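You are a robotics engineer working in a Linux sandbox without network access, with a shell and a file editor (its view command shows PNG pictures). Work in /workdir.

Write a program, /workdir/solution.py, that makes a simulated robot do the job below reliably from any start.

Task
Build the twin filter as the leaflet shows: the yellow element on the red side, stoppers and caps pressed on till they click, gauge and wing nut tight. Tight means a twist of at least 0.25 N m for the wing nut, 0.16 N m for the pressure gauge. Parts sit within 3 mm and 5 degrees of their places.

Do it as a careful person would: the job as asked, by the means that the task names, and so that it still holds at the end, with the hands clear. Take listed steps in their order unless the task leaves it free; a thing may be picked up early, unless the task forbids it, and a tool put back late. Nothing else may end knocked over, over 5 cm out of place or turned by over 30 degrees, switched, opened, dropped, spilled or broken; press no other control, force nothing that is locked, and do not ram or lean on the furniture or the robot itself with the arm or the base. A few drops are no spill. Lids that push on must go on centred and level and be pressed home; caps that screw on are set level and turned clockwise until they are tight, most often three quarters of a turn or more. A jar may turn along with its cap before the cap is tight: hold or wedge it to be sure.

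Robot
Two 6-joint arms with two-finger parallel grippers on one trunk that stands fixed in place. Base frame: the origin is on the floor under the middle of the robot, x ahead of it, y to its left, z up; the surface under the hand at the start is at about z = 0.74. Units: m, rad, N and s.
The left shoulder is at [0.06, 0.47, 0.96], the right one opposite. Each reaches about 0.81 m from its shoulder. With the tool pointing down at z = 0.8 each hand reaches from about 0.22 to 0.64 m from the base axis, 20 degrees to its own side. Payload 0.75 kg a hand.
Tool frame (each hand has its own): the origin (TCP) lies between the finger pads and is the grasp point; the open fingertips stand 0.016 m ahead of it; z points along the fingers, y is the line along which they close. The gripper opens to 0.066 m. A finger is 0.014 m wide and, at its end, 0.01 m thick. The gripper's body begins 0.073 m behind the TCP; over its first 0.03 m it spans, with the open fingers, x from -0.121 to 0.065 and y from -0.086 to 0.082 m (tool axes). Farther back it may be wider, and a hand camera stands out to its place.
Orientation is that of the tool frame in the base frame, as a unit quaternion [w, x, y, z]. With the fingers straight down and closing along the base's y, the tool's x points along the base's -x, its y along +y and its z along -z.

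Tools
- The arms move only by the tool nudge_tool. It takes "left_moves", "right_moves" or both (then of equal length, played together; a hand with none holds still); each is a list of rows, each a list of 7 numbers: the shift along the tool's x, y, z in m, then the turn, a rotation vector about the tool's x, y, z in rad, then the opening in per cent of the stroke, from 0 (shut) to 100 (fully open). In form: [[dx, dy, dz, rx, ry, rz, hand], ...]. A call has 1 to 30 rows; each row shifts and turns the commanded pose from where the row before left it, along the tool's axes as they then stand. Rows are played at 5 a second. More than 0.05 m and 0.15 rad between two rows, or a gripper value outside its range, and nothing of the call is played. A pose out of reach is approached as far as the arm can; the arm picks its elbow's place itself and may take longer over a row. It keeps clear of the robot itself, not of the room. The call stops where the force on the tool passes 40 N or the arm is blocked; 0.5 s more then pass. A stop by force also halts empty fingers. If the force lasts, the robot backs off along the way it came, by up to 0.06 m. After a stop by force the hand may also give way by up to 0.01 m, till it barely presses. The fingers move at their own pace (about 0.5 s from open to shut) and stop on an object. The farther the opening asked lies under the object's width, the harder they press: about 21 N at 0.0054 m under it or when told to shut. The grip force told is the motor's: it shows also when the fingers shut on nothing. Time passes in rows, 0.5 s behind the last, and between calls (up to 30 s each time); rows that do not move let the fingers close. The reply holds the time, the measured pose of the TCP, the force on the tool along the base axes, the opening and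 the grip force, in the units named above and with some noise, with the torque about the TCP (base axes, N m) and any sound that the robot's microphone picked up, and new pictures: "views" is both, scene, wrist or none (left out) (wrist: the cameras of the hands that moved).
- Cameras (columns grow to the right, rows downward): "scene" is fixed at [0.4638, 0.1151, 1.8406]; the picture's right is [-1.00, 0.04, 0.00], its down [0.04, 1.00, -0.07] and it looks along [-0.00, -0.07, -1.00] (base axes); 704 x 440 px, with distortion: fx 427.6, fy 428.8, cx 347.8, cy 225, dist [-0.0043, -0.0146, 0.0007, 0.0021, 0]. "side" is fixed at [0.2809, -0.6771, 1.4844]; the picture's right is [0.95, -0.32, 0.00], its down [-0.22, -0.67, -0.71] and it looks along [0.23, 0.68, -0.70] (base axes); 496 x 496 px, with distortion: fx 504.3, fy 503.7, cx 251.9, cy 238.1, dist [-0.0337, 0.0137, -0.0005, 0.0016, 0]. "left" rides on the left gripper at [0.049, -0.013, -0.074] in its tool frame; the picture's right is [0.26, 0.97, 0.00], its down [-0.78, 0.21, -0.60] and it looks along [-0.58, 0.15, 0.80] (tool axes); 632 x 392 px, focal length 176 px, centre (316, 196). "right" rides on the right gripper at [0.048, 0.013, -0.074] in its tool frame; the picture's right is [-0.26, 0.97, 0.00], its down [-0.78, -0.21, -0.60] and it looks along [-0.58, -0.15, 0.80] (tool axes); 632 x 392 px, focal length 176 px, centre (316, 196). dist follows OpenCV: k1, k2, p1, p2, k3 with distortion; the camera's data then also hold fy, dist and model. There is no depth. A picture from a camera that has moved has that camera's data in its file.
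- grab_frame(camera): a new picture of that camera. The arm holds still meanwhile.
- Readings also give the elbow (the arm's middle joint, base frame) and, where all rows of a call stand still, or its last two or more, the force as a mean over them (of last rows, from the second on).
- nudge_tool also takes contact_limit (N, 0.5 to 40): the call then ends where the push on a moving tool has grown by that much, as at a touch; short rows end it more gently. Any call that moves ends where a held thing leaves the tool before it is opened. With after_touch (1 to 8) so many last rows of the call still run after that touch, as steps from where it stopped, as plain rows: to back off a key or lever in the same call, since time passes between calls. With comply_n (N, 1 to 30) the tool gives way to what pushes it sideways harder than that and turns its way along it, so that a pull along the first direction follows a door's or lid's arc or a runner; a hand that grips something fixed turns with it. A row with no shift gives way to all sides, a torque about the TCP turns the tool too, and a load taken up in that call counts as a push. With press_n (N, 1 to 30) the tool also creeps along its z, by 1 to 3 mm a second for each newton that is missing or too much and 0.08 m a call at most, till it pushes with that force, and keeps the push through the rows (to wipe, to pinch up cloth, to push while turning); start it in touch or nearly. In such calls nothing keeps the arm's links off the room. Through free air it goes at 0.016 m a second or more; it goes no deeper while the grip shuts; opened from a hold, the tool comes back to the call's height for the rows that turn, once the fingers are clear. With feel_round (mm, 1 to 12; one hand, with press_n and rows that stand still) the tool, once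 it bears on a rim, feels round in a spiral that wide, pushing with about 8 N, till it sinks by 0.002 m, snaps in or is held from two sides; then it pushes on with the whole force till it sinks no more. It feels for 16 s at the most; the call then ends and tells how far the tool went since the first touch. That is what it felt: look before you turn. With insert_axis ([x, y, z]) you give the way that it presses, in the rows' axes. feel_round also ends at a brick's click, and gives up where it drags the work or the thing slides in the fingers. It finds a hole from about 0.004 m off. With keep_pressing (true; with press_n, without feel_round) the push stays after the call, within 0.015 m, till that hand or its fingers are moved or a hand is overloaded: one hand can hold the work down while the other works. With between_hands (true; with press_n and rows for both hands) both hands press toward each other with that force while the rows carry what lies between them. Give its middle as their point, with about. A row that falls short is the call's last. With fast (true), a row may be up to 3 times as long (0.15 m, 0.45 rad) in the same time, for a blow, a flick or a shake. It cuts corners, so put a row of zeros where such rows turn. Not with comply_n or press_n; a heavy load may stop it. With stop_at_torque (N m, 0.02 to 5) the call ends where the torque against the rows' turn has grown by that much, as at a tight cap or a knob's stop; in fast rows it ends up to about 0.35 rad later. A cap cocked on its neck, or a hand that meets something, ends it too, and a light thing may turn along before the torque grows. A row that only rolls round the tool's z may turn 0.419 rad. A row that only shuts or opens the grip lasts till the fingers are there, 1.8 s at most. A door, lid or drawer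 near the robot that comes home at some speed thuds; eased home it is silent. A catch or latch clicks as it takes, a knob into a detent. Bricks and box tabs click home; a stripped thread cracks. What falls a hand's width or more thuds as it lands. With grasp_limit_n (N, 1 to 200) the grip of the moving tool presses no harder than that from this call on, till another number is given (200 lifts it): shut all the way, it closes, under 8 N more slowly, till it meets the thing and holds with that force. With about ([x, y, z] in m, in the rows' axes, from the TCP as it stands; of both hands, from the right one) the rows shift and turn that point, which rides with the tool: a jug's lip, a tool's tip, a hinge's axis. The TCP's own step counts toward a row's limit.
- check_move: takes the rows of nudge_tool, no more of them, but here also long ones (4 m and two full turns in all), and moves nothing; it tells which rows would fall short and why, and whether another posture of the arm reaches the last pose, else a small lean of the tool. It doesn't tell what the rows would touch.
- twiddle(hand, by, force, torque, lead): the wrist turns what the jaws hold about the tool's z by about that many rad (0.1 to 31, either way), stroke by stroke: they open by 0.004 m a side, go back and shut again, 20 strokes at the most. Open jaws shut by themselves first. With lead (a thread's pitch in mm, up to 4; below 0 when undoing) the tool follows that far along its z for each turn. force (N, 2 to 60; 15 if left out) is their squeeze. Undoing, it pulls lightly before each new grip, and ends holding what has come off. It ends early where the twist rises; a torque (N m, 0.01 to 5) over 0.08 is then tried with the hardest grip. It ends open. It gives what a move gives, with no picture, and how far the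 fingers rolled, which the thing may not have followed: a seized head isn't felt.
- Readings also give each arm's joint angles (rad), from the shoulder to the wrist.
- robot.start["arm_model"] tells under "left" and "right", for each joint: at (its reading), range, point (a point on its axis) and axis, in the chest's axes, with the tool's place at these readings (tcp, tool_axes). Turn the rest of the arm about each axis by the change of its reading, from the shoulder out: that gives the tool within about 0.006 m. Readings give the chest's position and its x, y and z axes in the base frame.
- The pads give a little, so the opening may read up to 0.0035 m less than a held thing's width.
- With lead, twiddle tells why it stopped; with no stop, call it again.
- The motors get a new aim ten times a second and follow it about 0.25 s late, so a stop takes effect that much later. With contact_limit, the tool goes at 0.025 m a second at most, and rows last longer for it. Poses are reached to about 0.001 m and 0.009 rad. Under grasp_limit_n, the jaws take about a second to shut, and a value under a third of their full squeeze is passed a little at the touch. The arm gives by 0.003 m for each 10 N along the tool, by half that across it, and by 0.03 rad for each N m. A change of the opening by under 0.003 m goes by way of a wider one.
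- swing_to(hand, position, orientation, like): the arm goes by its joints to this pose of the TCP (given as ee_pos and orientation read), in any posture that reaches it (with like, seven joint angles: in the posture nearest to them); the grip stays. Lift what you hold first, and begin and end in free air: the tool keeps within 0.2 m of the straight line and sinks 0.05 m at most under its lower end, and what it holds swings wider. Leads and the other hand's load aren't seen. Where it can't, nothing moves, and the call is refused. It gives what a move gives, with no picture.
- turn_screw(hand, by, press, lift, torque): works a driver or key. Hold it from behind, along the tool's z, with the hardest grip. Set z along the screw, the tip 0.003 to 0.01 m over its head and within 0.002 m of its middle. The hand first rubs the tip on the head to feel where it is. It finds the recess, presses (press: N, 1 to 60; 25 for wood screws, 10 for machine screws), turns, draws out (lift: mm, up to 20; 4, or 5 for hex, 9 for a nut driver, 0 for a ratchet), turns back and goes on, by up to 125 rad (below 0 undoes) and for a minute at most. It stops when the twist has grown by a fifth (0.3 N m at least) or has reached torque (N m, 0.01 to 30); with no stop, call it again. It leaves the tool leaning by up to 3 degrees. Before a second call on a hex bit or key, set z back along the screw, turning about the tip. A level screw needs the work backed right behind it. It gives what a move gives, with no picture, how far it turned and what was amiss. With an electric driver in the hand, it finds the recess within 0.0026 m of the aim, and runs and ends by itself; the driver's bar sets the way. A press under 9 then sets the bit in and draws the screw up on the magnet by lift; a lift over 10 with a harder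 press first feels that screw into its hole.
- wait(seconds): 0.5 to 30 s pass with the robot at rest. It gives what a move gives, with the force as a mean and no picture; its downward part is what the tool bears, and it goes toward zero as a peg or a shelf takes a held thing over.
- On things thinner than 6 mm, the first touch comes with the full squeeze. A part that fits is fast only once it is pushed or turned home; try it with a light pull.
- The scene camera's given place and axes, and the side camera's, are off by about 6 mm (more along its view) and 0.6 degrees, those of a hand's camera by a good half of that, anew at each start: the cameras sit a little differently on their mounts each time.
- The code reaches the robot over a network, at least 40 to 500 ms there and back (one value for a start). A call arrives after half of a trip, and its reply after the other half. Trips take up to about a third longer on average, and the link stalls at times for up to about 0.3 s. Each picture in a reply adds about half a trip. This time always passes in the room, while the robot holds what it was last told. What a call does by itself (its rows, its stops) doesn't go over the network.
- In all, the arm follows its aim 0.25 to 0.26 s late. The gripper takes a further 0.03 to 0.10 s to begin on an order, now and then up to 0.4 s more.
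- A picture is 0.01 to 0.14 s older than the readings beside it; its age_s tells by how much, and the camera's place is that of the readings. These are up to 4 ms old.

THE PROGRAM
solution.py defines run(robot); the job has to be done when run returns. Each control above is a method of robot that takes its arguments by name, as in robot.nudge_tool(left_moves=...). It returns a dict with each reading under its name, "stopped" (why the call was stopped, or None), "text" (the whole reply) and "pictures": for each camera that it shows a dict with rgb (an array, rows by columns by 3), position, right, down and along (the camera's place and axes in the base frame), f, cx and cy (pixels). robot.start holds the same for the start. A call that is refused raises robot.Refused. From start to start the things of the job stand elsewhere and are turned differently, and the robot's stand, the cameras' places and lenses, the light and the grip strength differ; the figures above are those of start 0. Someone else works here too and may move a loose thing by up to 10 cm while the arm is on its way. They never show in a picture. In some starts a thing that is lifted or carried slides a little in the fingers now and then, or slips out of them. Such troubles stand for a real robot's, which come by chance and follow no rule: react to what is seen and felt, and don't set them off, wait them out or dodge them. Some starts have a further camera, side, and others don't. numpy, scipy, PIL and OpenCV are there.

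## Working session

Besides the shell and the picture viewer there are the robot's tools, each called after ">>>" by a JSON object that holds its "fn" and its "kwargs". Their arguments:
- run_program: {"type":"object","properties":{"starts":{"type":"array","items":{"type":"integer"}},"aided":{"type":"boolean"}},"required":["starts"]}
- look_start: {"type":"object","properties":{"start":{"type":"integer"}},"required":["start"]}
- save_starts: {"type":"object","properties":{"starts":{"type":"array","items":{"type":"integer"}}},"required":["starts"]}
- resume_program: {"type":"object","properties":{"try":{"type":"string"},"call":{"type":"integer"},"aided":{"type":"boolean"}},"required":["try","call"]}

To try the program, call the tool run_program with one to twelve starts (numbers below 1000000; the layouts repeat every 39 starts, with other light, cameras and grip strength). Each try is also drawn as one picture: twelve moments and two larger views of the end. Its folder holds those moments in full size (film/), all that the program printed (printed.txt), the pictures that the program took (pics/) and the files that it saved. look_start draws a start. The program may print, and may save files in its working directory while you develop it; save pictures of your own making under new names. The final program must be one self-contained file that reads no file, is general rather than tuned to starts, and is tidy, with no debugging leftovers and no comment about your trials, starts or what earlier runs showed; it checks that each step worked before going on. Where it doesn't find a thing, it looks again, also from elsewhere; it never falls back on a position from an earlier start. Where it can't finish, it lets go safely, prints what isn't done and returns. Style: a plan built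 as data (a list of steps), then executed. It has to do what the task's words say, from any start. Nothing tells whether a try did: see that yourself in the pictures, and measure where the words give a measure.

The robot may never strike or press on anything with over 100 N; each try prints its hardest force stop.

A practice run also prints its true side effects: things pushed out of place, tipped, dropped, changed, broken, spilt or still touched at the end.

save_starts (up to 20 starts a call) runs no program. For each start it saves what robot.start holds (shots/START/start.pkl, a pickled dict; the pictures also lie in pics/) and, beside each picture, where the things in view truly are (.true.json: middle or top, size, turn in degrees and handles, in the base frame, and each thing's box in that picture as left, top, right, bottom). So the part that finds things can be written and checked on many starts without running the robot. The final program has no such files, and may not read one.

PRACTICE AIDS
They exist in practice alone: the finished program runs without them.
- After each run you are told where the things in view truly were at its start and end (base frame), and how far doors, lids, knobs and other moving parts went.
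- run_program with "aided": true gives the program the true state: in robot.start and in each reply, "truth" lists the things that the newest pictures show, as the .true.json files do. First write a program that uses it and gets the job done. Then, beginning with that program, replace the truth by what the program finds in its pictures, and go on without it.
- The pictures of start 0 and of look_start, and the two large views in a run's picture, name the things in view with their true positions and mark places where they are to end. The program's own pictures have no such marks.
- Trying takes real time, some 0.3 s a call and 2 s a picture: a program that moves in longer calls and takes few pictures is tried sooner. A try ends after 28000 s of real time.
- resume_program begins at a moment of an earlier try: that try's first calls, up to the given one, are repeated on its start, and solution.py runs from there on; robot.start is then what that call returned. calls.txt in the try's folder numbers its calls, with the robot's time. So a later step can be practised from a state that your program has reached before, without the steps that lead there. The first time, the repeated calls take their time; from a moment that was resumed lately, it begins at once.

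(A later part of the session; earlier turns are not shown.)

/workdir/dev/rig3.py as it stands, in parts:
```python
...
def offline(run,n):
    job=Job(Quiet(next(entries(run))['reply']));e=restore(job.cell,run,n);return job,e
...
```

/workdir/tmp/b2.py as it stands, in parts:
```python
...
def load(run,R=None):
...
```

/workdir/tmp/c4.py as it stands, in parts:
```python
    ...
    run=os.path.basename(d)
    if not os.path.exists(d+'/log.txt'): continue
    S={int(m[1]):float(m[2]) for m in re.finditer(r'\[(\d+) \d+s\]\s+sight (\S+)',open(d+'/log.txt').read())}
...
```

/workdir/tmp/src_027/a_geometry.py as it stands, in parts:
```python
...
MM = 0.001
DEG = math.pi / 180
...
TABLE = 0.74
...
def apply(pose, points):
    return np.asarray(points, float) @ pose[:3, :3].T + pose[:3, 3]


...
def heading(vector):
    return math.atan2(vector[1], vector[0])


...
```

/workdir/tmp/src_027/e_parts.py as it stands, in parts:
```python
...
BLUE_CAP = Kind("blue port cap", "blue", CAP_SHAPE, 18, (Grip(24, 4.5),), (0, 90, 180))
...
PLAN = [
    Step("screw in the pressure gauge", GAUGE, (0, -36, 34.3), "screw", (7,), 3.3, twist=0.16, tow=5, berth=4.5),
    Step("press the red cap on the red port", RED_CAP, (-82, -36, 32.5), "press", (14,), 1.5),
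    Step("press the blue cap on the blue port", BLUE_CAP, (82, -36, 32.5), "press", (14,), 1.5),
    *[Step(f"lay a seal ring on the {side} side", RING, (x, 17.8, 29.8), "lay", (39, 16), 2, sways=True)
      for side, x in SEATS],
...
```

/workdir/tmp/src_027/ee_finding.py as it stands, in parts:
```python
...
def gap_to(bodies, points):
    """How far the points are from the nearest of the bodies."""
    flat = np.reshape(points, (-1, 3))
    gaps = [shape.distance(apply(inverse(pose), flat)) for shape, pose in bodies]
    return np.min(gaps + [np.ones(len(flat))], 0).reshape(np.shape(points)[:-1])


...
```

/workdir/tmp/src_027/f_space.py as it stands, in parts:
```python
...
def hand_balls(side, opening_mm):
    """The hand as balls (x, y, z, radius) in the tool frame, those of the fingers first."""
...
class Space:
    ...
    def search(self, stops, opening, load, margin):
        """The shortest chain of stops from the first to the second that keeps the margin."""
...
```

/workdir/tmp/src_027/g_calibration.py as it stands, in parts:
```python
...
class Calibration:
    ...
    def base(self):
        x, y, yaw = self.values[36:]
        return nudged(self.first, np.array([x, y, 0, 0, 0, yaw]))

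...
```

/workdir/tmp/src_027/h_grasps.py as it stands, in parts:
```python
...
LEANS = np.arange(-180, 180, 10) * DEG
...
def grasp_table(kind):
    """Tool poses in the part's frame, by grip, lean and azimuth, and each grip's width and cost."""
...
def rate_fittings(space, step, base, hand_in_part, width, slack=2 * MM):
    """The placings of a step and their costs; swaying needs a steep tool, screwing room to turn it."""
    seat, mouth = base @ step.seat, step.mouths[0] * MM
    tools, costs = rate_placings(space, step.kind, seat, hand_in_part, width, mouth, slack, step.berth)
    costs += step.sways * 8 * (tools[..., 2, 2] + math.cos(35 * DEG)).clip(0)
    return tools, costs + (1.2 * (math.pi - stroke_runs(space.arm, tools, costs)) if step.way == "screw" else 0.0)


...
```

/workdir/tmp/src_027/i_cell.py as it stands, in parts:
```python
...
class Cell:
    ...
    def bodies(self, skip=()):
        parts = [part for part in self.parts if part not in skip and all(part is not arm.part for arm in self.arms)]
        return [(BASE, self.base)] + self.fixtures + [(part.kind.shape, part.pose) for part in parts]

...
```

View /workdir/tmp/c.png

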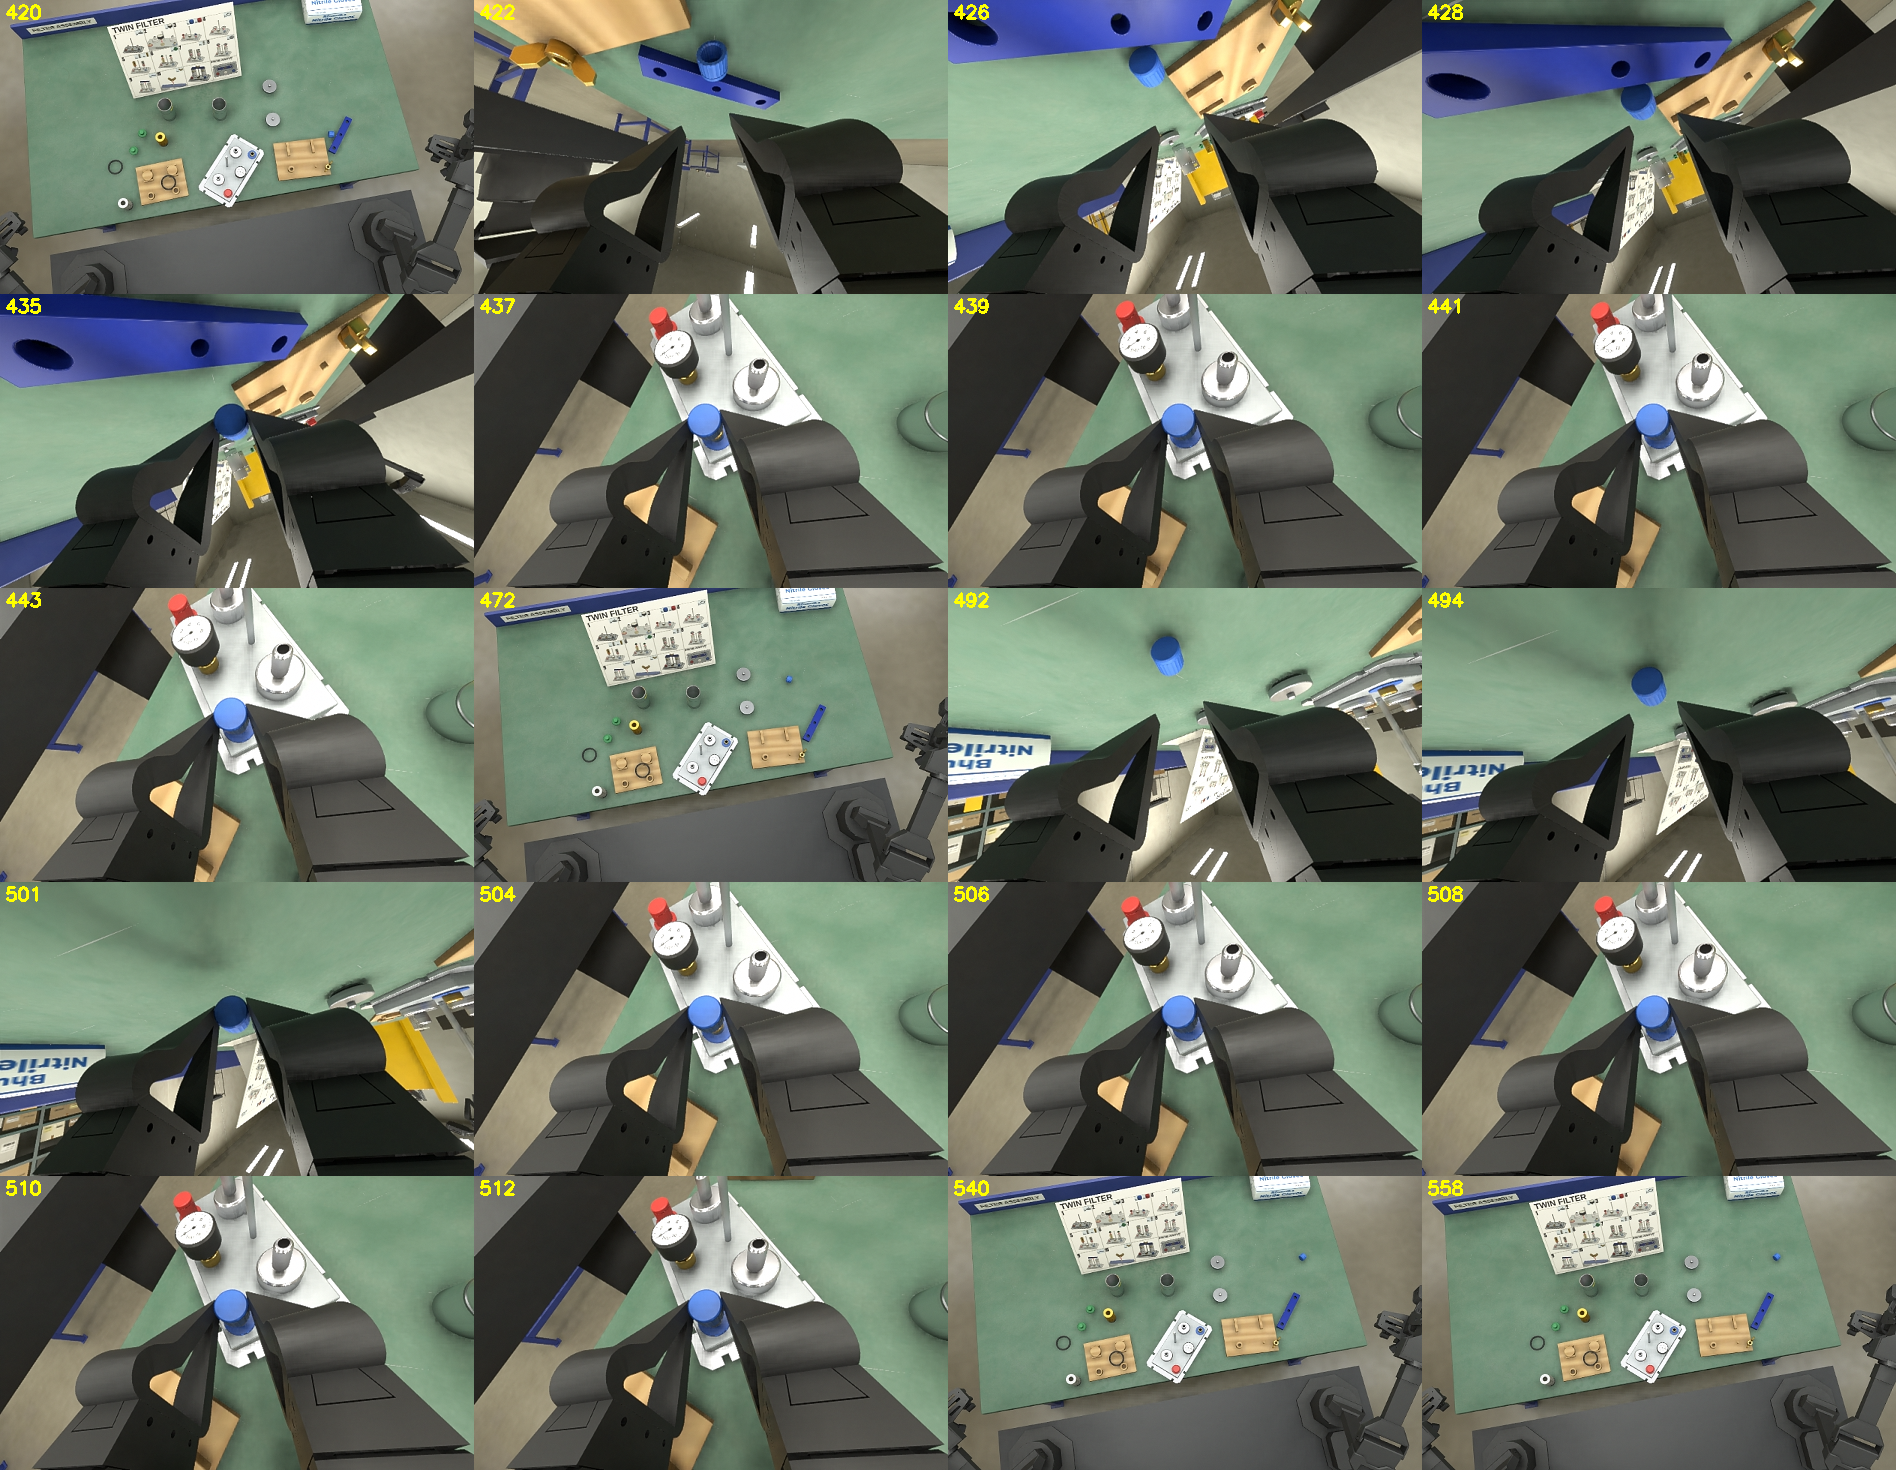

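```bash
cd /workdir; cat src/h_grasps.py; grep -n "CAP\b\|CAP_\|STOPPER\|^BASE\|Step(" src/e_parts.py | head -50; sed -n 1,60p src/e_parts.py
```

```text
from g_calibration import *  #dev


# ---------------------------------------------------------------- choosing grasps

PAD = np.array([3.7, 0.0, 10.6]) * MM
TIP_CORNERS = np.array([[-4.2, 0, 5.2], [4.8, 0, 5.2]]) * MM
LEANS = np.arange(-180, 180, 10) * DEG
AZIMUTHS = np.arange(0, 360, 15) * DEG
FINGERTIP = np.array([3.7, 0.0, 16.0]) * MM
GAPE, RAKE = 13 * MM, 50 * MM


@lru_cache(None)
def grasp_table(kind):
    """Tool poses in the part's frame, by grip, lean and azimuth, and each grip's width and cost."""
    table = []
    for grip in kind.grips:
        azimuths = AZIMUTHS if kind.round else grip.azimuth + np.array([0, math.pi])
        axes = pointing(azimuths, LEANS[:, None])
        below = (-axes[..., 2, :] @ TIP_CORNERS.T).max(-1).clip(4.2 * MM)
        pads = turns(2, azimuths)[..., 0] * grip.along * MM + (grip.tips * MM + below)[..., None] * UP
        table.append(frames(pads - axes @ PAD, axes))
    return np.array(table)


@lru_cache(None)
def approach_table(kind):
    """The grasp table, with the hand tipped sideways for the grips that ask for it."""
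    table = []
    for grip, tools in zip(kind.grips, grasp_table(kind)):
        axes = tools[..., :3, :3]
        tipping = Rotation.from_rotvec(np.cross(UP, axes[..., 1]).reshape(-1, 3) * grip.cant).as_matrix()
        tipped = tipping.reshape(axes.shape) @ axes
        table.append(frames(tools[..., :3, 3] + (axes - tipped) @ PAD, tipped))
    return np.array(table)


def levelled(kind, pose):
    """The same resting part, right way up if it is reversible; its y is level if it is round, a lying nut's wings too."""
    if kind.reversible and pose[2, 2] < 0:
        pose = upended(kind.shape, pose)
    if kind.round and tilt(pose) > 1 * DEG:
        pose = pose @ frame(axes=rot_z(heading(pose[2, :2])))
    if kind is NUT and abs(pose[2, 0]) < 0.35 * abs(pose[2, 1]):
        pose = pose @ frame(axes=rot_z(-math.atan(pose[2, 0] / pose[2, 1])))
    return pose


def load_balls(kind, held):
    """A held part as balls in the tool frame."""
    points = kind.shape.points[::max(1, len(kind.shape.points) // 50)]
    return np.c_[apply(held, points), np.full(len(points), 3 * MM)]


def rate_stands(space, tools, opening, rises, berth=1.2, short=0.2):
    """What it costs to have the tool at each pose and at these heights over it.

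    Poses out of reach or in collision cost infinitely much; tight or awkward ones cost more, and so
    do those that the hand has to stay over by up to short mm.
    """
    arm, shape = space.arm, tools.shape[:-2]
    tools, costs = tools.reshape(-1, 4, 4), np.full(int(np.prod(shape)), np.inf)
    poses = np.repeat(tools[None], len(rises) + 1, 0)
    poses[1:, :, 2, 3] += np.array(rises)[:, None]
    joints = arm.solve(poses)
    room = arm.room(joints).min(0)
    good = np.flatnonzero((room > 0) & (tools[:, 2, 2] < 0.05) & (np.abs(np.diff(joints, axis=0)).max((0, 2)) < 1))
    if len(good):
        depths = -space.clearance(joints[0, good], opening) / MM
        good, depths = good[depths < short], depths[depths < short].clip(0)
    if len(good):
        gaps = space.clearance(joints[1:, good].reshape(-1, 6), opening).reshape(len(rises), -1).min(0)
        end = joints[0, good]
        awkward = (0.6 * np.arccos(-tools[good, 2, 2]) + 0.25 * end[:, 3] ** 2 + 0.03 * end[:, 5] ** 2
                   + 1.5 * np.exp(-room[good] / 0.12) + 1.5 * np.exp(-(end[:, 4] - JOINT_LOW[4]) / 0.2))
        costs[good] = np.where(gaps > berth * MM, awkward + 8 * np.exp(-gaps / (2.2 * MM)) + 1.5 * depths, np.inf)
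    return costs.reshape(shape)


def gape(grip):
    return min(STROKE, grip.width * MM + GAPE)


def rate_picks(space, kind, pose):
    """The cost of each grasp of the table on a part that rests at this pose."""
    costs = []
    for grip, tools in zip(kind.grips, approach_table(kind)):
        top = (kind.height - grip.tips + 20) * MM
        costs.append(grip.cost + rate_stands(space, pose @ tools, gape(grip), (5 * MM, top / 2, top), short=3))
    return np.array(costs)


def rate_placings(space, kind, seat, hand_in_part, width, mouth, slack=2 * MM, berth=1.2):
    """Tool poses that hold a part on its seat, by how it is turned about its own axis, and their costs."""
    spins = AZIMUTHS if kind.round or (kind is NUT and tilt(seat) < 0.3) else np.array([0, math.pi])
    tools = seat @ frames(np.zeros(3), turns(2, spins)) @ hand_in_part[..., None, :, :]
    top = mouth + 12 * MM
    raised = frames(tools[..., :3, 3] + UP * slack, tools[..., :3, :3])
    rises = np.linspace(5 * MM, top, math.ceil(top / 0.03) + 1)
    return tools, rate_stands(space, raised, min(STROKE, width + 8 * MM), rises, berth)


def rate_fittings(space, step, base, hand_in_part, width, slack=2 * MM):
    """The placings of a step and their costs; swaying needs a steep tool, screwing room to turn it."""
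    seat, mouth = base @ step.seat, step.mouths[0] * MM
    tools, costs = rate_placings(space, step.kind, seat, hand_in_part, width, mouth, slack, step.berth)
    costs += step.sways * 8 * (tools[..., 2, 2] + math.cos(35 * DEG)).clip(0)
    return tools, costs + (1.2 * (math.pi - stroke_runs(space.arm, tools, costs)) if step.way == "screw" else 0.0)


def stroke_runs(arm, tools, costs):
    """For each spin, how far the tool can go on clockwise from there, half a turn at most."""
    joints = arm.solve(tools)
    linked = np.isfinite(costs + np.roll(costs, 1, -1)) & (np.abs(joints - np.roll(joints, 1, -2)).max(-1) < 0.6)
    steps = np.array([np.roll(linked, step, -1) for step in range(len(AZIMUTHS) // 2)])
    return np.cumprod(steps, 0).sum(0) * AZIMUTHS[1]
105:BASE, BOARDS, LEAFLET = base_shape(), board_shapes(), leaflet_shape()
107:CAP_SHAPE = turned((11.87, 0, 0.7, 17.2), bands=((8.3, 0.7),), pitch=1.5)
111:STOPPER_SHAPE = turned((7.1, 0, 1, 10.5), (15.96, 0, 10.5, 13.5), (7.64, 0, 13.5, 26.5), pitch=1.5)
120:RED_CAP = Kind("red port cap", "red", CAP_SHAPE, 18, (Grip(24, 4.5),), (0, 90, 180))
121:BLUE_CAP = Kind("blue port cap", "blue", CAP_SHAPE, 18, (Grip(24, 4.5),), (0, 90, 180))
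126:STOPPER = Kind("green stopper", "green", STOPPER_SHAPE, 27, (Grip(16, 17.5), Grip(32, 6, cost=2)), (0, 46, 123, 180),
134:KINDS = (YOKE, RED_CAP, BLUE_CAP, YELLOW_ELEMENT, WHITE_ELEMENT, LID, GAUGE, STOPPER, TUBE, RING, NUT)
195:    Step("screw in the pressure gauge", GAUGE, (0, -36, 34.3), "screw", (7,), 3.3, twist=0.16, tow=5, berth=4.5),
196:    Step("press the red cap on the red port", RED_CAP, (-82, -36, 32.5), "press", (14,), 1.5),
197:    Step("press the blue cap on the blue port", BLUE_CAP, (82, -36, 32.5), "press", (14,), 1.5),
198:    *[Step(f"lay a seal ring on the {side} side", RING, (x, 17.8, 29.8), "lay", (39, 16), 2, sways=True)
200:    Step("set the yellow element on the red side", YELLOW_ELEMENT, (-58, 17.8, 46), "lay", (22.5,)),
201:    Step("set the white element on the blue side", WHITE_ELEMENT, (58, 17.8, 46), "lay", (22.5,)),
202:    Step("press a stopper into the yellow element", STOPPER, (-58, 17.8, 111), "press", (10,), 1, YELLOW_ELEMENT),
203:    Step("press a stopper into the white element", STOPPER, (58, 17.8, 111), "press", (10,), 1, WHITE_ELEMENT),
204:    *[Step(f"set a tube on the {side} side", TUBE, (x, 17.8, 34.8), "lay", (103, 11)) for side, x in SEATS],
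205:    *[Step(f"put a lid on the {side} side", LID, (x, 17.8, 141.8), "lay", (8,), onto=TUBE) for side, x in SEATS],
206:    Step("lay the yoke over the rod and the lids", YOKE, (0, 17.8, 161.8), "lay", (22.6, 8.7)),
207:    Step("screw on the wing nut", NUT, (0, 17.8, 173.8), "screw", (10.6,), 7.5, twist=0.25, tow=1.5),
from d_fitting import *  #dev


# ---------------------------------------------------------------- the things of the job

def base_shape():
    rounds = [(0, 17.8, 3.6, 0, 29.8, 184.4), (0, -36, 11.6, 5.6, 29.8, 41.3)]
    marks = [[(x, -55.7, z) for x, z in ((-44.8, 11.9), (44.8, 11.9), (44.8, 24.2), (-44.8, 24.2), (-44.8, 11.9))]]
    rim = [(0, 70), (69.4, 70), (69.4, 61.2), (76.8, 61.2), (76.8, 70), (111.7, 70), (122, 59.7), (122, 45.7),
           (113.2, 45.7), (113.2, 38.3), (122, 38.3), (122, 0)]
    for side in (-1, 1):
        rounds += [(58 * side, 17.8, *sizes) for sizes in ((20.7, 0, 29.8, 43.7), (18, 0, 46, 46), (7, 0, 46, 65.7))]
        rounds += [(82 * side, -36, *sizes) for sizes in ((15.7, 0, 29.8, 32.2), (7.05, 0, 32.2, 43.9), (5.5, 4, 46.3, 46.3))]
        marks += [[(x * side, y * half, 8) for x, y in rim] for half in (-1, 1)]
    plate = [(x, y, z) for x, y in box(-122, 122, -70, 70, 10.3) for z in (0, 7.6)]
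    return Shape(rounds, [(box(-104.5, 104.5, -55.7, 51.8), 9.8, 29.8)], marks, [plate])


def board_shapes():
    """The two wooden boards that are fixed to the table beside the base."""
    posts = [(x, y, radius, bore, 8.8, 20.8) for x in (-45, 45) for y, radius, bore in ((30, 18.9, 0), (-45, 12.9, 8))]
    rests = [(box(x - 19, x + 19, y - 1.9, y + 1.9), 8.8, 14.8) for x in (-45, 45) for y in (10.5, 49.5)]
    pegs = [(-45, -35, 11.9, 5.1, 8.8, 20), (45, -35, 3, 0, 8.8, 15.2)]
    rails = [(box(x - 4.7, x + 4.7, 15, 64.6), 8.8, 18) for x in (-45, 45)]
    return (Shape(posts, [(box(-84.7, 84.7, -69.7, 69.7), 0.5, 8.8)] + rests),
            Shape(pegs, [(box(-94.9, 94.9, -69.7, 69.7), 0.5, 8.8)] + rails))


def leaflet_shape():
    sheet = [(-208, 0, 4), (208, 0, 4), (208, 149, 261), (-208, 149, 261)]
    return Shape(marks=[sheet + sheet[:1]], lumps=[sheet + [(x, y, 0) for x in (-208, 208) for y in (0, 160)]], pitch=6)


@lru_cache(None)
def finger_shape(half_mm):
    """Both fingers, as they hide things from the hand's camera."""
    blade = [(8, 0, 16), (-1, 0, 16), (8, 2, 16), (-1, 2, 16), (19, 5, -37), (19, 23, -37), (-23, 6, -50),
             (-23, 25, -50), (19, 7, -58), (19, 25, -58), (-21, 7, -58), (-21, 25, -58)]
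    knuckle = [(x, y, z) for x, z in ((19, -36), (27, -41), (30, -49), (27, -56), (19, -58)) for y in (5.5, 25)]
    root = [(x, y, z) for x in (-20, 20) for y in (7, 25) for z in (-58, -73)]
    lumps = [[(x, side * (half_mm + y), z) for x, y, z in lump] for lump in (blade, knuckle, root) for side in (-1, 1)]
    rail = [(x, y, z) for x in (-25, 22) for y in (-100, 100) for z in (-69, -90)]
    return Shape(marks=[[(8, half_mm, 16), (-1, half_mm, 16)]], lumps=lumps + [rail])


def circle(radius, z, x=0.0):
    angles = np.linspace(0, 2 * math.pi, max(12, int(1.5 * radius)) + 1)
    return [(x + radius * math.cos(angle), radius * math.sin(angle), z) for angle in angles]


def turned(*pieces, bands=(), pitch=2.0):
    """A round part from its pieces (radius, bore, bottom, top) and the bands (radius, z) round it."""
    return Shape([(0, 0, *piece) for piece in pieces], marks=[circle(*band) for band in bands], pitch=pitch)


def nut_shape():
    wing = [(8, 2.9), (13.1, 4.4), (23.6, 14.2), (23.8, 23.8), (19.2, 27), (11.1, 21.9), (7.6, 13)]
    marks = [[(side * x, y, z) for x, z in wing] for side in (-1, 1) for y in (-2.45, 2.45)]
    marks += [[(side * x, y, z) for y in (-2.45, 2.45)] for side in (-1, 1) for x, z in wing[2:6]]
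    lumps = [[(side * x, y, z) for x, z in wing for y in (-2.45, 2.45)] for side in (-1, 1)]
```

```bash
cd /workdir; ls runs | wc -l; ls runs/*/log.txt | wc -l; ls runs/*/log.txt | tr '\n' ' ' | sed 's#runs/##g; s#/log.txt##g'; f=$(ls runs/022*/log.txt | head -1); grep -n -A22 "MOVE press the blue cap" $f | tail -5 | cut -c1-160;  grep -B8 -A3 " F 9 " $f | head -40 | cut -c1-160
```

```text
134
102
007_start11 007_start3 008_start11 008_start29 008_start3 008_start5 009_start25 009_start26 009_start33 010_start25 010_start26 010_start31 010_start33 010_start65 011_start0 011_start1 011_start2 011_start3 011_start4 011_start5 011_start6 011_start7 012_start1 012_start10 012_start11 012_start13 013_start12 013_start16 013_start18 013_start2 013_start24 013_start27 013_start29 013_start35 013_start37 013_start9 014_start1 014_start14 014_start16 014_start20 014_start25 014_start29 014_start6 015_start1 015_start18 015_start29 015_start35 015_start6 016_start44 016_start46 016_start47 016_start48 016_start55 016_start63 016_start68 016_start76 017_start68 018_start107 018_start40 018_start42 018_start43 018_start45 018_start49 018_start50 018_start52 018_start53 018_start78 019_start15 019_start17 019_start19 019_start20 019_start21 019_start22 019_start23 019_start25 019_start26 019_start28 021_start102 021_start146 021_start41 021_start57 021_start71 021_start72 021_start73 021_start75 021_start77 021_start87 022_start51 022_start54 022_start56 022_start58 022_start59 022_start60 022_start61 022_start62 022_start64 022_start65 022_start66 022_start67 023_start66 024_start66 026_start56 341-[465 873s]   base 0.56 352 [-0.1 -0.3 -1.2  0.  -0.  -0.1]
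342-[465 873s]     hover [-0.1  0.  18.9] tilt 0.3 F [ 6. 10. -3.] op 22.7 
343-[466 875s]     to 14 [ 1.4 -0.5 12.1] tilt 0.0 F [2. 5. 3.] op 22.7 
344-[467 876s]     to 11 [ 1.  -0.3 12.2] tilt 0.1 F [-5. -8.  1.] op 22.7 
345-[468 877s]     to 8 [-0.6  0.   8.2] tilt 0.1 F [-7. -9.  2.] op 22.7 
```

```bash
cd /workdir; cat > tmp/press.py <<'EOF'
import glob,re
rows=[]
for f in sorted(glob.glob('runs/01[3-9]*/log.txt')+glob.glob('runs/02*/log.txt')):
    L=open(f).read().split('\n');step=None;gr='';seq=[];last_to=None;click=False
    def flush():
        global seq
        if seq: rows.append((f[5:-8],step,gr,last_to,seq[:],click))
        seq=[]
    for l in L:
        if 'MOVE' in l: flush();step=l.split('MOVE ')[1][:32];click=False
        elif ' grasp ' in l and 'lean' in l: gr=re.search(r'lean (-?\d+)',l).group(1)
        elif re.search(r'\]\s+to -?\d+ ',l) : last_to=l.split(']',1)[1].strip()
        elif re.search(r'\]\s+F \d+ ',l): seq.append(l.split(']',1)[1].strip())
        if 'TEXT' in l and re.search('snap|click',l): click=True
    flush()
import collections
for kind in ('cap','stopper'):
    c=collections.Counter((int(r[4][-1].split()[1]),r[5]) for r in rows if kind in r[1]);print(kind,sorted(c.items()))
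for r in rows:
    if 'cap' in r[1] and int(r[4][-1].split()[1])>=12: print(r[0],r[1][10:14],'lean',r[2],r[5],'|',r[4][-2][:60],'|',r[4][-1][:60])
EOF
python tmp/press.py | cut -c1-190 | head -50
python - <<'EOF'
import sys,json,numpy as np
from scipy.spatial.transform import Rotation as R
sign=-1
right, down = np.array([0.256 * sign, 0.9667, 0]), np.array([-0.7757, 0.2056 * sign, -0.5966])
M=R.from_matrix(np.array([right, down, np.cross(right, down)]).T).as_matrix()
for n in (406,435,443,501,512,573):
    d=json.load(open(f'/workdir/runs/027_start213/pics/{n}_right.json'));C=np.array([d['right'],d['down'],d['along']]).T;T=C@M.T
    print(n,'z',T[:,2].round(2),'lean',np.degrees(np.arccos(-T[2,2])).round(),'tcp',(np.array(d['position'])-T@[0.0486,0.013,-0.074]).round(3),'x',T[:,0].round(2))
EOF
```

```text
cap [((3, True), 39), ((6, True), 51), ((9, True), 10), ((12, True), 9), ((15, True), 1), ((18, True), 1), ((24, False), 2), ((24, True), 2)]
stopper [((3, True), 45), ((6, True), 65), ((21, True), 1)]
013_start16 blue lean 0 True | F 21 [ 0.3 -0.5  2.1] tilt 0.1 F [7. 9. 6.] op 22.6 | F 24 [ 0.5 -0.2  0.8] tilt 0.1 F [ 6.  4. 20.] op 22.6
013_start18 red  lean 10 True | F 9 [-0.6  0.1  1.5] tilt 0.0 F [ 1.  1. 11.] op 22.7 | F 12 [-0.2 -0.5  0.5] tilt 0.0 F [ 5. 13. 14.] op 22.7
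013_start18 blue lean -40 True | F 9 [ 0.1 -4.3 -3.9] tilt 3.1 F [ 6. 13.  3.] op 22.8 | F 12 [ 2.  -4.4 -6.1] tilt 3.8 F [-5.  5. 14.] op 22.8
013_start27 blue lean 10 True | F 21 [ 1.8 -1.1  2.1] tilt 1.2 F [ 7. 14.  7.] op 23.3 | F 24 [ 2.8 -0.8  0.5] tilt 1.5 F [-4.  1. 20.] op 23.3
016_start46 red  lean 10 True | F 12 [-0.1  0.4  1.6] tilt 0.9 F [  6. -10.  10.] op 22.7 | F 15 [-0.6  0.2  0.8] tilt 1.3 F [  5. -11.  12.] op 22.7
016_start55 red  lean 20 True | F 15 [2.4 0.1 1.7] tilt 1.0 F [ 6. 16.  5.] op 23.3 | F 18 [ 4.1 -0.4 -0.9] tilt 1.3 F [ 0.  6. 17.] op 23.3
016_start76 blue lean 0 True | F 9 [-0.2  0.1  0.7] tilt 0.2 F [ 2.  2. 10.] op 23.0 | F 12 [ 0.4 -0.2 -0.4] tilt 0.1 F [ 7.  4. 14.] op 23.0
018_start40 blue lean 30 True | F 9 [2.1 0.4 2.3] tilt 1.2 F [ 6. 15.  2.] op 22.9 | F 12 [ 3.1 -0.1  0.6] tilt 1.5 F [ 6. 11. 16.] op 22.9
018_start43 blue lean 10 True | F 9 [-0.1  0.7  1.5] tilt 0.1 F [-2. -2.  9.] op 22.8 | F 12 [0.1 0.5 1. ] tilt 0.1 F [ 5.  6. 10.] op 22.8
018_start50 blue lean 20 True | F 9 [-1.8 -0.9  1. ] tilt 1.0 F [ 2. -6. -0.] op 23.1 | F 12 [-1.2 -0.2  0.1] tilt 1.2 F [-6.  3. 12.] op 23.1
018_start52 red  lean 10 True | F 9 [ 0.2 -0.4  1.8] tilt 0.1 F [-4. -6.  8.] op 22.9 | F 12 [-0.3 -0.5  1.4] tilt 0.3 F [-1.  2. 11.] op 22.9
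019_start17 red  lean 30 False | F 21 [ 1.8 -1.6  1.2] tilt 1.8 F [ 6.  3. 18.] op 22.8 | F 24 [ 2.7 -2.7  1.9] tilt 2.7 F [ 7.  8. 24.] op 23.0
019_start21 red  lean 10 True | F 9 [ 0.8 -0.1  1.2] tilt 0.3 F [-5. -7.  9.] op 22.8 | F 12 [0.5 0.2 0.5] tilt 0.1 F [11. 17.  3.] op 22.7
019_start21 blue lean 0 False | F 21 [0.7 0.  0.1] tilt 0.1 F [2. 0. 3.] op 22.5 | F 24 [0.8 0.1 0.1] tilt 0.0 F [4. 3. 8.] op 22.5
022_start58 red  lean -30 True | F 9 [ 1.7 -2.5 -3.1] tilt 1.6 F [12. 17.  1.] op 23.0 | F 12 [ 1.6 -3.4 -4.1] tilt 2.2 F [ 3.  1. 13.] op 23.0
406 z [ 0.1   0.18 -0.98] lean 12.0 tcp [0.279 0.005 0.811] x [-0.4  -0.89 -0.21]
435 z [-0.05  0.71 -0.7 ] lean 45.0 tcp [ 0.433 -0.421  0.792] x [-0.26 -0.69 -0.68]
443 z [-0.39  0.64 -0.66] lean 49.0 tcp [ 0.408 -0.12   0.803] x [-0.38  0.54  0.75]
501 z [ 0.31  0.55 -0.78] lean 39.0 tcp [ 0.604 -0.401  0.79 ] x [-0.34 -0.7  -0.63]
512 z [-0.43  0.68 -0.59] lean 54.0 tcp [ 0.406 -0.117  0.799] x [-0.35  0.48  0.8 ]
573 z [-0.4   0.64 -0.66] lean 48.0 tcp [ 0.408 -0.117  0.801] x [-0.38  0.54  0.75]
```

```bash
cd /workdir; cat src/f_space.py; sed -n 120,200p dev/rig3.py; cat dev/stub_press.py; grep -n -A40 "MOVE press the blue cap" runs/013_start18/log.txt | tail -24 | cut -c1-170
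```

```text
from ee_finding import *  #dev


# ---------------------------------------------------------------- free space

PLATFORM = Shape(slabs=[(box(-400, 185, -610, 610), 770, 834)], pitch=200)
FINGER_BALLS = ((13.8, 2.0, 2.2, 1.5, 6.5), (9, 3.1, 2.8, 0, 7.2), (4, 4.4, 3.5, -1, 7.6), (-2, 5.9, 4.4, -2, 8),
                (-9, 7.5, 5.5, -3.5, 8.5), (-18, 9.7, 7.2, -5.5, 9), (-29, 13, 9.5, -8, 10), (-41, 17, 12, -11, 17),
                (-52, 17.5, 13, -12, 19), (-64, 17.5, 13, -11, 11))
JOINT_SWEEP = np.array([0.6, 0.6, 0.5, 0.25, 0.3, 0.2])


@lru_cache(None)
def hand_balls(side, opening_mm):
    """The hand as balls (x, y, z, radius) in the tool frame, those of the fingers first."""
    balls = [(x, sign * (opening_mm / 2 + y), z, radius) for z, y, radius, x0, x1 in FINGER_BALLS
             for x in np.linspace(x0, x1, 3) for sign in (-1, 1)]
    balls += [(x, y, -90, 21) for x in (-7, 7) for y in range(-72, 73, 24)]
    balls += [(x, y, -88, 21) for x in (-16, 16) for y in (-14, 14)]
    lens = -13 if side == "left" else 13
    balls += [(53, lens, -82, 21), (35, lens, -92, 18), (-50, 0, -117, 24), (-93, 0, -125, 40)]
    balls += [(-3, 0, -122, 37), (0, 0, -160, 37), (0, 0, -200, 40)]
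    return np.array(balls, float) * MM


def to_segment(points, start, end):
    """Distances of points (n, m, 3) from segments (n, 3)."""
    way, apart = (end - start)[:, None], points - start[:, None]
    share = ((apart * way).sum(2) / (way * way).sum(2)).clip(0, 1)
    return np.linalg.norm(apart - share[..., None] * way, axis=2)


class Space:
    """What the arm has to keep clear of: the table, the robot itself and the given bodies.

    other holds the links of the other arm; near the ends of a route no more than the gap close is asked for.
    """

    FAR = 0.04

    def __init__(self, arm, other, bodies):
        self.arm, self.other, self.close = arm, other, self.FAR
        self.bodies = [(shape, inverse(pose), apply(pose, shape.middle)) for shape, pose in bodies]
        self.bodies.append((PLATFORM, np.eye(4), PLATFORM.middle))

    def clearance(self, joints, opening, load=None):
        """The least gap for each joint vector; load is what the hand holds, as balls in the tool frame."""
        balls = hand_balls(self.arm.side, round(opening / MM))
        balls = balls if load is None else np.vstack([load, balls])
        elbow, wrist, tool, _ = self.arm.linkage.links(joints)
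        shoulder = np.broadcast_to(self.arm.linkage.shoulder, elbow.shape)
        hand = balls[:, :3] @ tool[:, :3, :3].transpose(0, 2, 1) + tool[:, None, :3, 3]
        outer, sizes = hand[:, :-3], balls[:-3, 3]
        limbs = ((elbow, wrist, 0.022), (shoulder, elbow, 0.04), (shoulder - UP * 0.12, shoulder, 0.075))
        gaps = 3 * np.min([(to_segment(outer, start, end) - sizes - radius).min(1) for start, end, radius in limbs], 0)
        forearm = wrist[:, None] + np.linspace(0.15, 1, 6)[:, None] * (elbow - wrist)[:, None]
        points, radii = np.concatenate([hand, forearm], 1), np.r_[balls[:, 3], [0.042] * 6]
        for start, end, radius in ((self.other[0], self.other[1], 0.06), (self.other[1], self.other[2][:, :3, 3], 0.14)):
            gaps = np.minimum(gaps, (to_segment(points[:, -13:], start, end) - radii[-13:] - radius).min(1))
        each = (points[..., 2] - TABLE - radii).clip(None, self.FAR).ravel()
        flat, radii = points.reshape(-1, 3), np.tile(radii, len(points))
        squares = (flat * flat).sum(1)
        for shape, back, middle in self.bodies:
            near = np.flatnonzero(squares - 2 * flat @ middle + middle @ middle < (shape.reach + radii + each) ** 2)
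            if len(near):
                each[near] = np.minimum(each[near], shape.distance(apply(back, flat[near])) - radii[near])
        return np.minimum(gaps, each.reshape(len(points), -1).min(1))

    @staticmethod
    def between(start, end, pitch):
        """Joint waypoints after start up to end, about pitch apart at the hand."""
        count = math.ceil(max(norm((end - start) * JOINT_SWEEP) / pitch, 1e-6))
        return start + (end - start) * np.arange(1, count + 1)[:, None] / count

    def passable(self, path, ends, opening, load, margin):
        """Whether the path keeps the margin; near its ends it may come as close as these do."""
        tools = self.arm.linkage.forward(np.vstack([ends, path]))[:, :3, 3]
        away = np.linalg.norm(tools[2:, None] - tools[:2], axis=2)
        at_ends = (self.clearance(ends, opening, load) - 1.5 * MM).clip(None, self.close)
        needed = (at_ends + away * margin / 0.12).min(1).clip(None, margin)
        return all((self.clearance(path[part], opening, load) >= needed[part]).all()
                   for part in (slice(None, None, 4), slice(None)))

    def route(self, goal, opening, load=None):
        """Joint waypoints from where the arm stands to the goal, round whatever is in the way."""
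        start, rng = self.arm.joints, np.random.default_rng(0)
        ends = np.array([start, goal])
        line = self.arm.line(self.arm.linkage.forward(goal))
        smooth = np.abs(np.diff(np.vstack([start, line, goal]), axis=0)).max() < 0.25
        if smooth and self.arm.room(line).min() > -0.03 and self.passable(line, ends, opening, load, 0.022):
            return line[::-3][::-1]
        stops = []
        for pose in self.arm.linkage.forward(ends):
            ways = [UP * 0.04, UP * 0.1, UP * 0.18, -0.05 * pose[:3, 2], UP * 0.05 - 0.1 * pose[:3, 2]]
            ways += list(UP * 0.1 + rng.normal(size=(6, 3)) * 0.05)
            stops += [self.arm.solve(shifted(pose, way)) for way in ways]
        for share in np.tile((0.0, 0.5, 1.0), 8):
            stops.append(start + share * (goal - start) - (0, rng.uniform(0, 0.9), 0, 0, 0, 0)
                         + rng.normal(size=6) * (0.1, 0.05, 0.3, 0.2, 0.3, 0.3))
        stops = np.array(stops)
        stops = stops[self.arm.room(stops) > 0]
        gaps = self.clearance(stops, opening, load)
        for margin in (0.022, 0.012, 0.005):
            path = self.search(np.vstack([ends, stops[gaps > margin / 2]]), opening, load, margin)
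            if path is not None:
                return path
        raise Trouble(f"the {self.arm.side} arm finds no free way")

    def search(self, stops, opening, load, margin):
        """The shortest chain of stops from the first to the second that keeps the margin."""
        costs, checked = np.linalg.norm((stops[:, None] - stops) * JOINT_SWEEP, axis=2) + 0.05, set()
        for _ in range(250):
            total, towards_goal = dijkstra(costs, indices=1, return_predecessors=True)
            if not np.isfinite(total[0]):
                break
            order = [0]
            while order[-1] != 1:
                order.append(towards_goal[order[-1]])
            legs = list(zip(order, order[1:]))
            for a, b in [leg for leg in legs if leg not in checked]:
                if not self.passable(self.between(stops[a], stops[b], 0.012), stops[:2], opening, load, margin):
                    costs[a, b] = costs[b, a] = np.inf
                    break
                checked.add((a, b))
            else:
                return np.vstack([self.between(stops[a], stops[b], 0.04) for a, b in legs])
        return None
    def call(*a,**k):
        with open('/tmp/rig3.lock%d'%(os.getpid()%2),'w') as f:
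            try: return fn(*a,**k)
            finally: gc.collect();ctypes.CDLL(None).malloc_trim(0)
    return call
def main(robot,resume=None):
    Cell.sort_out=serial(Cell.sort_out)
    P=Proxy(robot,resume[1] if resume else 0)
    if resume:
        def survey(cell): restore(cell,*resume)
        Cell.survey=survey
    try: l_job.run(P)
    except BaseException:
        P.say('CRASH',traceback.format_exc());raise
    import resource;P.say('END cpu %.0f rss %.0f'%(time.process_time()-P.cpu,resource.getrusage(0).ru_maxrss/1e3))
def harness(seed,chance=.36,most=7):
    """drops parts on purpose and leaves out most of the screwing, to practise the recovery"""
    rng=np.random.default_rng(seed);state=dict(plan=None,count=0);pick,follow=Hand.pick,Arm.follow
    def new_pick(hand,part,*a):
        state['plan']=None
        if state['count']<most and rng.random()<chance: state['plan']='lift' if rng.random()<.3 else 'go'
        pick(hand,part,*a)
    def new_follow(arm,path,*a,**k):
        if arm.part and not arm.part.step and sys._getframe(1).f_code.co_name==state['plan']:
            how=state['plan'];state['plan']=None;state['count']+=1
            follow(arm,path[:rng.integers(1,len(path)+1)])
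            arm.robot.say('DROP',how,arm.part.kind.name,((arm.pose@arm.held)[:3,3]*1e3).round())
            arm.jaws=min(STROKE,arm.opening+.005);arm.stay(3);arm.jaws=0.;arm.stay(4)
            raise Lost('dropped on purpose')
        follow(arm,path,*a,**k)
    def screw(job,part,hand=None):
        part.done=True
        if hand: hand.withdraw(part)
    Hand.pick,Arm.follow,Job.screw,Proxy.most=new_pick,new_follow,screw,22
import sys; sys.path[:0]=['/workdir/dev','/workdir/src']
import rig3
from rig3 import *
def run(robot):
    n=585 if robot.start['t']>1000 else 267
    seen=[];press,lower=Hand.press,Hand.lower
    def slip(arm):
        arm.jaws=arm.opening+.006;arm.stay(3);arm.robot.say('SLIP on purpose');arm.jaws=0.
    def new_press(hand,seat):
        r=press(hand,seat)
        if not seen:
            seen.append(1);hand.arm.heard[:]=hand.arm.heard*(n==585);slip(hand.arm);hand.arm.lift(.02);hand.arm.stay(4);raise Lost('slipped after the click')
        return r
    def new_lower(hand,*a,**k):
        if len(seen)==1 and hand.arm.part.kind in (STOPPER,BLUE_CAP):
            seen.append(2);hand.arm.glide(shifted(hand.arm.pose,-UP*.007),free=False);slip(hand.arm);hand.arm.lift(.02);hand.arm.stay(4);raise Lost('slipped before the click')
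        lower(hand,*a,**k)
    Hand.press,Hand.lower=new_press,new_lower
    left=Job.left_to_do
    Job.left_to_do=lambda job:[s for s in left(job) if PLAN.index(s)<(9 if n==585 else 3)]
    rig3.main(robot,('022_start56',n))
314-[414 809s]     to 14 [ 0.5  0.5 14.1] tilt 0.1 F [-8. -5.  1.] op 22.8 
315-[415 810s]     to 11 [ 0.5  0.5 11.2] tilt 0.2 F [2. 1. 2.] op 22.8 
316-[416 811s]     to 8 [-0.7  0.6  9.3] tilt 0.2 F [2. 0. 1.] op 22.8 
317-[417 812s]     to 5 [-1.9  1.   7.1] tilt 0.3 F [2. 0. 3.] op 22.8 
318-[418 814s]     to 2 [-2.9  0.4  5.1] tilt 0.5 F [-1.  1.  5.] op 22.8 
319-[419 815s]     to -1 [-2.2 -0.3  0.6] tilt 0.3 F [-8. -4.  3.] op 22.8 
320-[420 816s]     to -2 [-3.1 -0.1 -0.9] tilt 0.4 F [-8. -4.  3.] op 22.8 
321-[421 818s]     F 6 [-2.2 -1.7 -4.7] tilt 1.6 F [-8.  3.  6.] op 22.8 
322-[422 819s]     F 9 [ 0.1 -4.3 -3.9] tilt 3.1 F [ 6. 13.  3.] op 22.8 
323-[423 820s] TEXT ['heard: snap']
324-[423 820s]     F 12 [ 2.  -4.4 -6.1] tilt 3.8 F [-5.  5. 14.] op 22.8 
325-[426 825s] DONE press the blue cap on the blue port true [-0.2 -0.2  0.5] tilt 0 ([0.367, -0.027], -41.0)
326-[428 830s] MOVE lay a seal ring on the red side | left seal ring cost 1.0  cpu 55
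327-[428 830s]   grasp 0 lean -10 az 1 cost 1.0
328-[430 837s]   sight 0.78 234 sur 3 False [-1.8  0.3  1.3 -0.  -0.4 -0. ]
329-[430 837s]   grasp 0 lean -10 az 1 cost 1.1
330-[432 839s]   sight 0.79 230 sur 1 False [ 0.4 -0.1  0.1 -0.3 -0.5 -0.1]
331-[432 839s]   grasp 0 lean -10 az 1 cost 1.1
332-[435 844s]   at grasp 0 [-0.1  1.1 -1.3  0.1  0.1  0.3]
333-[437 846s]   gripped 52.9 force 32.8
334-[439 849s]   held 0.74 224 False [-0.2  0.2 -0.9 -0.7 -0.8 -0.1] op 52.9
335-[442 859s]   held 0.76 224 False [-0.3  0.3 -0.7 -0.7 -0.8 -0.1] op 52.9
336-[442 859s]   base 0.65 525 [ 0.  -5.1 -0.2 -0.1  0.  -0.6]
337-[442 859s]     hover [-5.1  1.7 49.5] tilt 0.4 F [ 0. -0.  3.] op 52.9 true [-5.2  1.5 47.7] tilt 1
```

```bash
cd /workdir; grep -A32 "MOVE press the blue cap" runs/021_start57/log.txt | grep -v "base 0\|held" | head -40 | cut -c1-150; cat > tmp/g213.py <<'EOF'
import sys; sys.path[:0]=['/workdir/dev','/workdir/src']
from rig3 import *
import re
n=[int(re.match(r'\[(\d+)',l).group(1)) for l in open('runs/021_start57/log.txt') if 'MOVE press the blue cap' in l][0]
job,e=offline('021_start57',n);cell=job.cell;arm=cell.arms[1];step=PLAN[2]
print('base',cell.base[:2,3]*1e3,heading(cell.base[:3,0])/DEG)
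part=next(p for p in cell.parts if p.kind is BLUE_CAP)
space=cell.space(arm,[part],alone=True)
for li,lean in enumerate(LEANS/DEG):
    if -65<lean<-25:
        tools,costs=rate_fittings(space,step,cell.base,grasp_table(BLUE_CAP)[0][li,0],24*MM)
        for k in np.argsort(costs)[:4]:
            if not np.isfinite(costs[k]): continue
            T=tools[k];balls=hand_balls('right',24)[60:];P=apply(T,balls[:,:3])
            g=np.minimum(P[:,2]-TABLE,gap_to(cell.bodies([part]),P))-balls[:,3]
            print('lean %.0f az %.0f cost %.2f body gap %.1f'%(lean,heading(T[:3,2])/DEG,costs[k],g.min()*1e3),balls[g.argmin()]*1e3,'table',(P[:,2]-TABLE-balls[:,3]).min()*1e3)
EOF
python tmp/g213.py
```

```text
[359 678s] MOVE press the blue cap on the blue port | right blue port cap cost 2.6  cpu 63
[359 678s]   grasp 0 lean -40 az 23 cost 2.6 raised 0.0
[361 687s]   sight 0.73 82 sur 0 False [ 0.4  0.2  0.1  0.3 -0.  -0.6]
[361 687s]   rival 0.51 94 merits 3.9 1.8 tilt 86
[361 687s]   grasp 0 lean -40 az 23 cost 2.7 raised 0.0
[363 690s]   sight 0.75 71 sur 1 False [-0.4  0.6 -0.3 -0.1  0.  -0.2]
[363 690s]   rival 0.50 80 merits 3.8 1.8 tilt 90
[363 690s]   grasp 0 lean -40 az 23 cost 2.7 raised 0.0
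[366 694s]   at grasp 0 [-0.3 -0.7  0.8  0.   0.1 -0.2] 
[368 696s]   gripped 22.8 force 25.5
[372 706s]     hover [ 3.3 -2.5 25.3] tilt 0.3 F [-6. -4.  2.] op 22.8 
[374 708s]     hover [-0.3  0.2 17.5] tilt 0.8 F [-8. -4.  2.] op 22.8 
[375 710s]     to 14 [ 1.8  1.4 13.8] tilt 0.3 F [3. 1. 2.] op 22.8 
[376 711s]     to 11 [ 1.   1.4 11.2] tilt 0.3 F [ 0. -2.  3.] op 22.8 
[377 712s]     to 8 [ 1.   1.7 10.2] tilt 0.3 F [-1. -1.  5.] op 22.8 
[378 713s]     to 5 [-0.7  1.8  9.2] tilt 0.2 F [-2. -3.  8.] op 22.8 
[379 715s]     to 2 [-1.3  1.   8.1] tilt 0.2 F [-8. -4. 12.] op 22.8 
[379 715s]   STUCK
[381 717s]     hover [ 0.8  0.6 17.9] tilt 0.1 F [ 2.  2. -5.] op 22.8 
[383 719s]     hover [ 1.6  1.4 17.8] tilt 0.7 F [ 6.  4. -3.] op 22.8 
[385 722s]     hover [ 0.2  1.  21.1] tilt 0.3 F [-1. -1. -3.] op 22.8 
base [359.8 -45.4] -42.09631745871795
lean -50 az 123 cost 0.97 body gap 14.1 [ -93.    0. -125.   40.] table 16.64538445535927
lean -50 az 108 cost 1.55 body gap -1.4 [ -93.    0. -125.   40.] table 16.64538445535927
lean -50 az 93 cost 1.74 body gap -1.4 [ -93.    0. -125.   40.] table 16.64538445535927
lean -50 az 18 cost 2.00 body gap 13.4 [ -93.    0. -125.   40.] table 16.64538445535927
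lean -40 az 138 cost 0.78 body gap 20.9 [ -93.    0. -125.   40.] table 45.40120369514725
lean -40 az 123 cost 0.79 body gap 27.4 [ -93.    0. -125.   40.] table 45.40120369514725
lean -40 az 153 cost 0.85 body gap 19.7 [ -93.    0. -125.   40.] table 45.40120369514725
lean -40 az 108 cost 0.86 body gap 27.4 [ -93.    0. -125.   40.] table 45.40120369514725
lean -30 az 138 cost 0.60 body gap 46.3 [ -93.    0. -125.   40.] table 72.68637685284887
lean -30 az 153 cost 0.61 body gap 45.5 [ -93.    0. -125.   40.] table 72.68637685284887
lean -30 az 123 cost 0.63 body gap 54.7 [ -93.    0. -125.   40.] table 72.68637685284887
lean -30 az 168 cost 0.67 body gap 54.6 [  7.  48. -90.  21.] table 72.68637685284887
```

```bash
cd /workdir; cat > solution.py <<'EOF'
import pickle
def run(robot):
    s=robot.start
    print(s['text'][:1500])
    out=[{k:v for k,v in s.items() if k!='pictures'}]
    for c in ('right','scene','side'):
        try:
            r=robot.grab_frame(camera=c);out.append(r)
        except Exception as e: print(c,e)
    pickle.dump(out,open('out.pkl','wb'))
EOF
```

```text
(no output)
```

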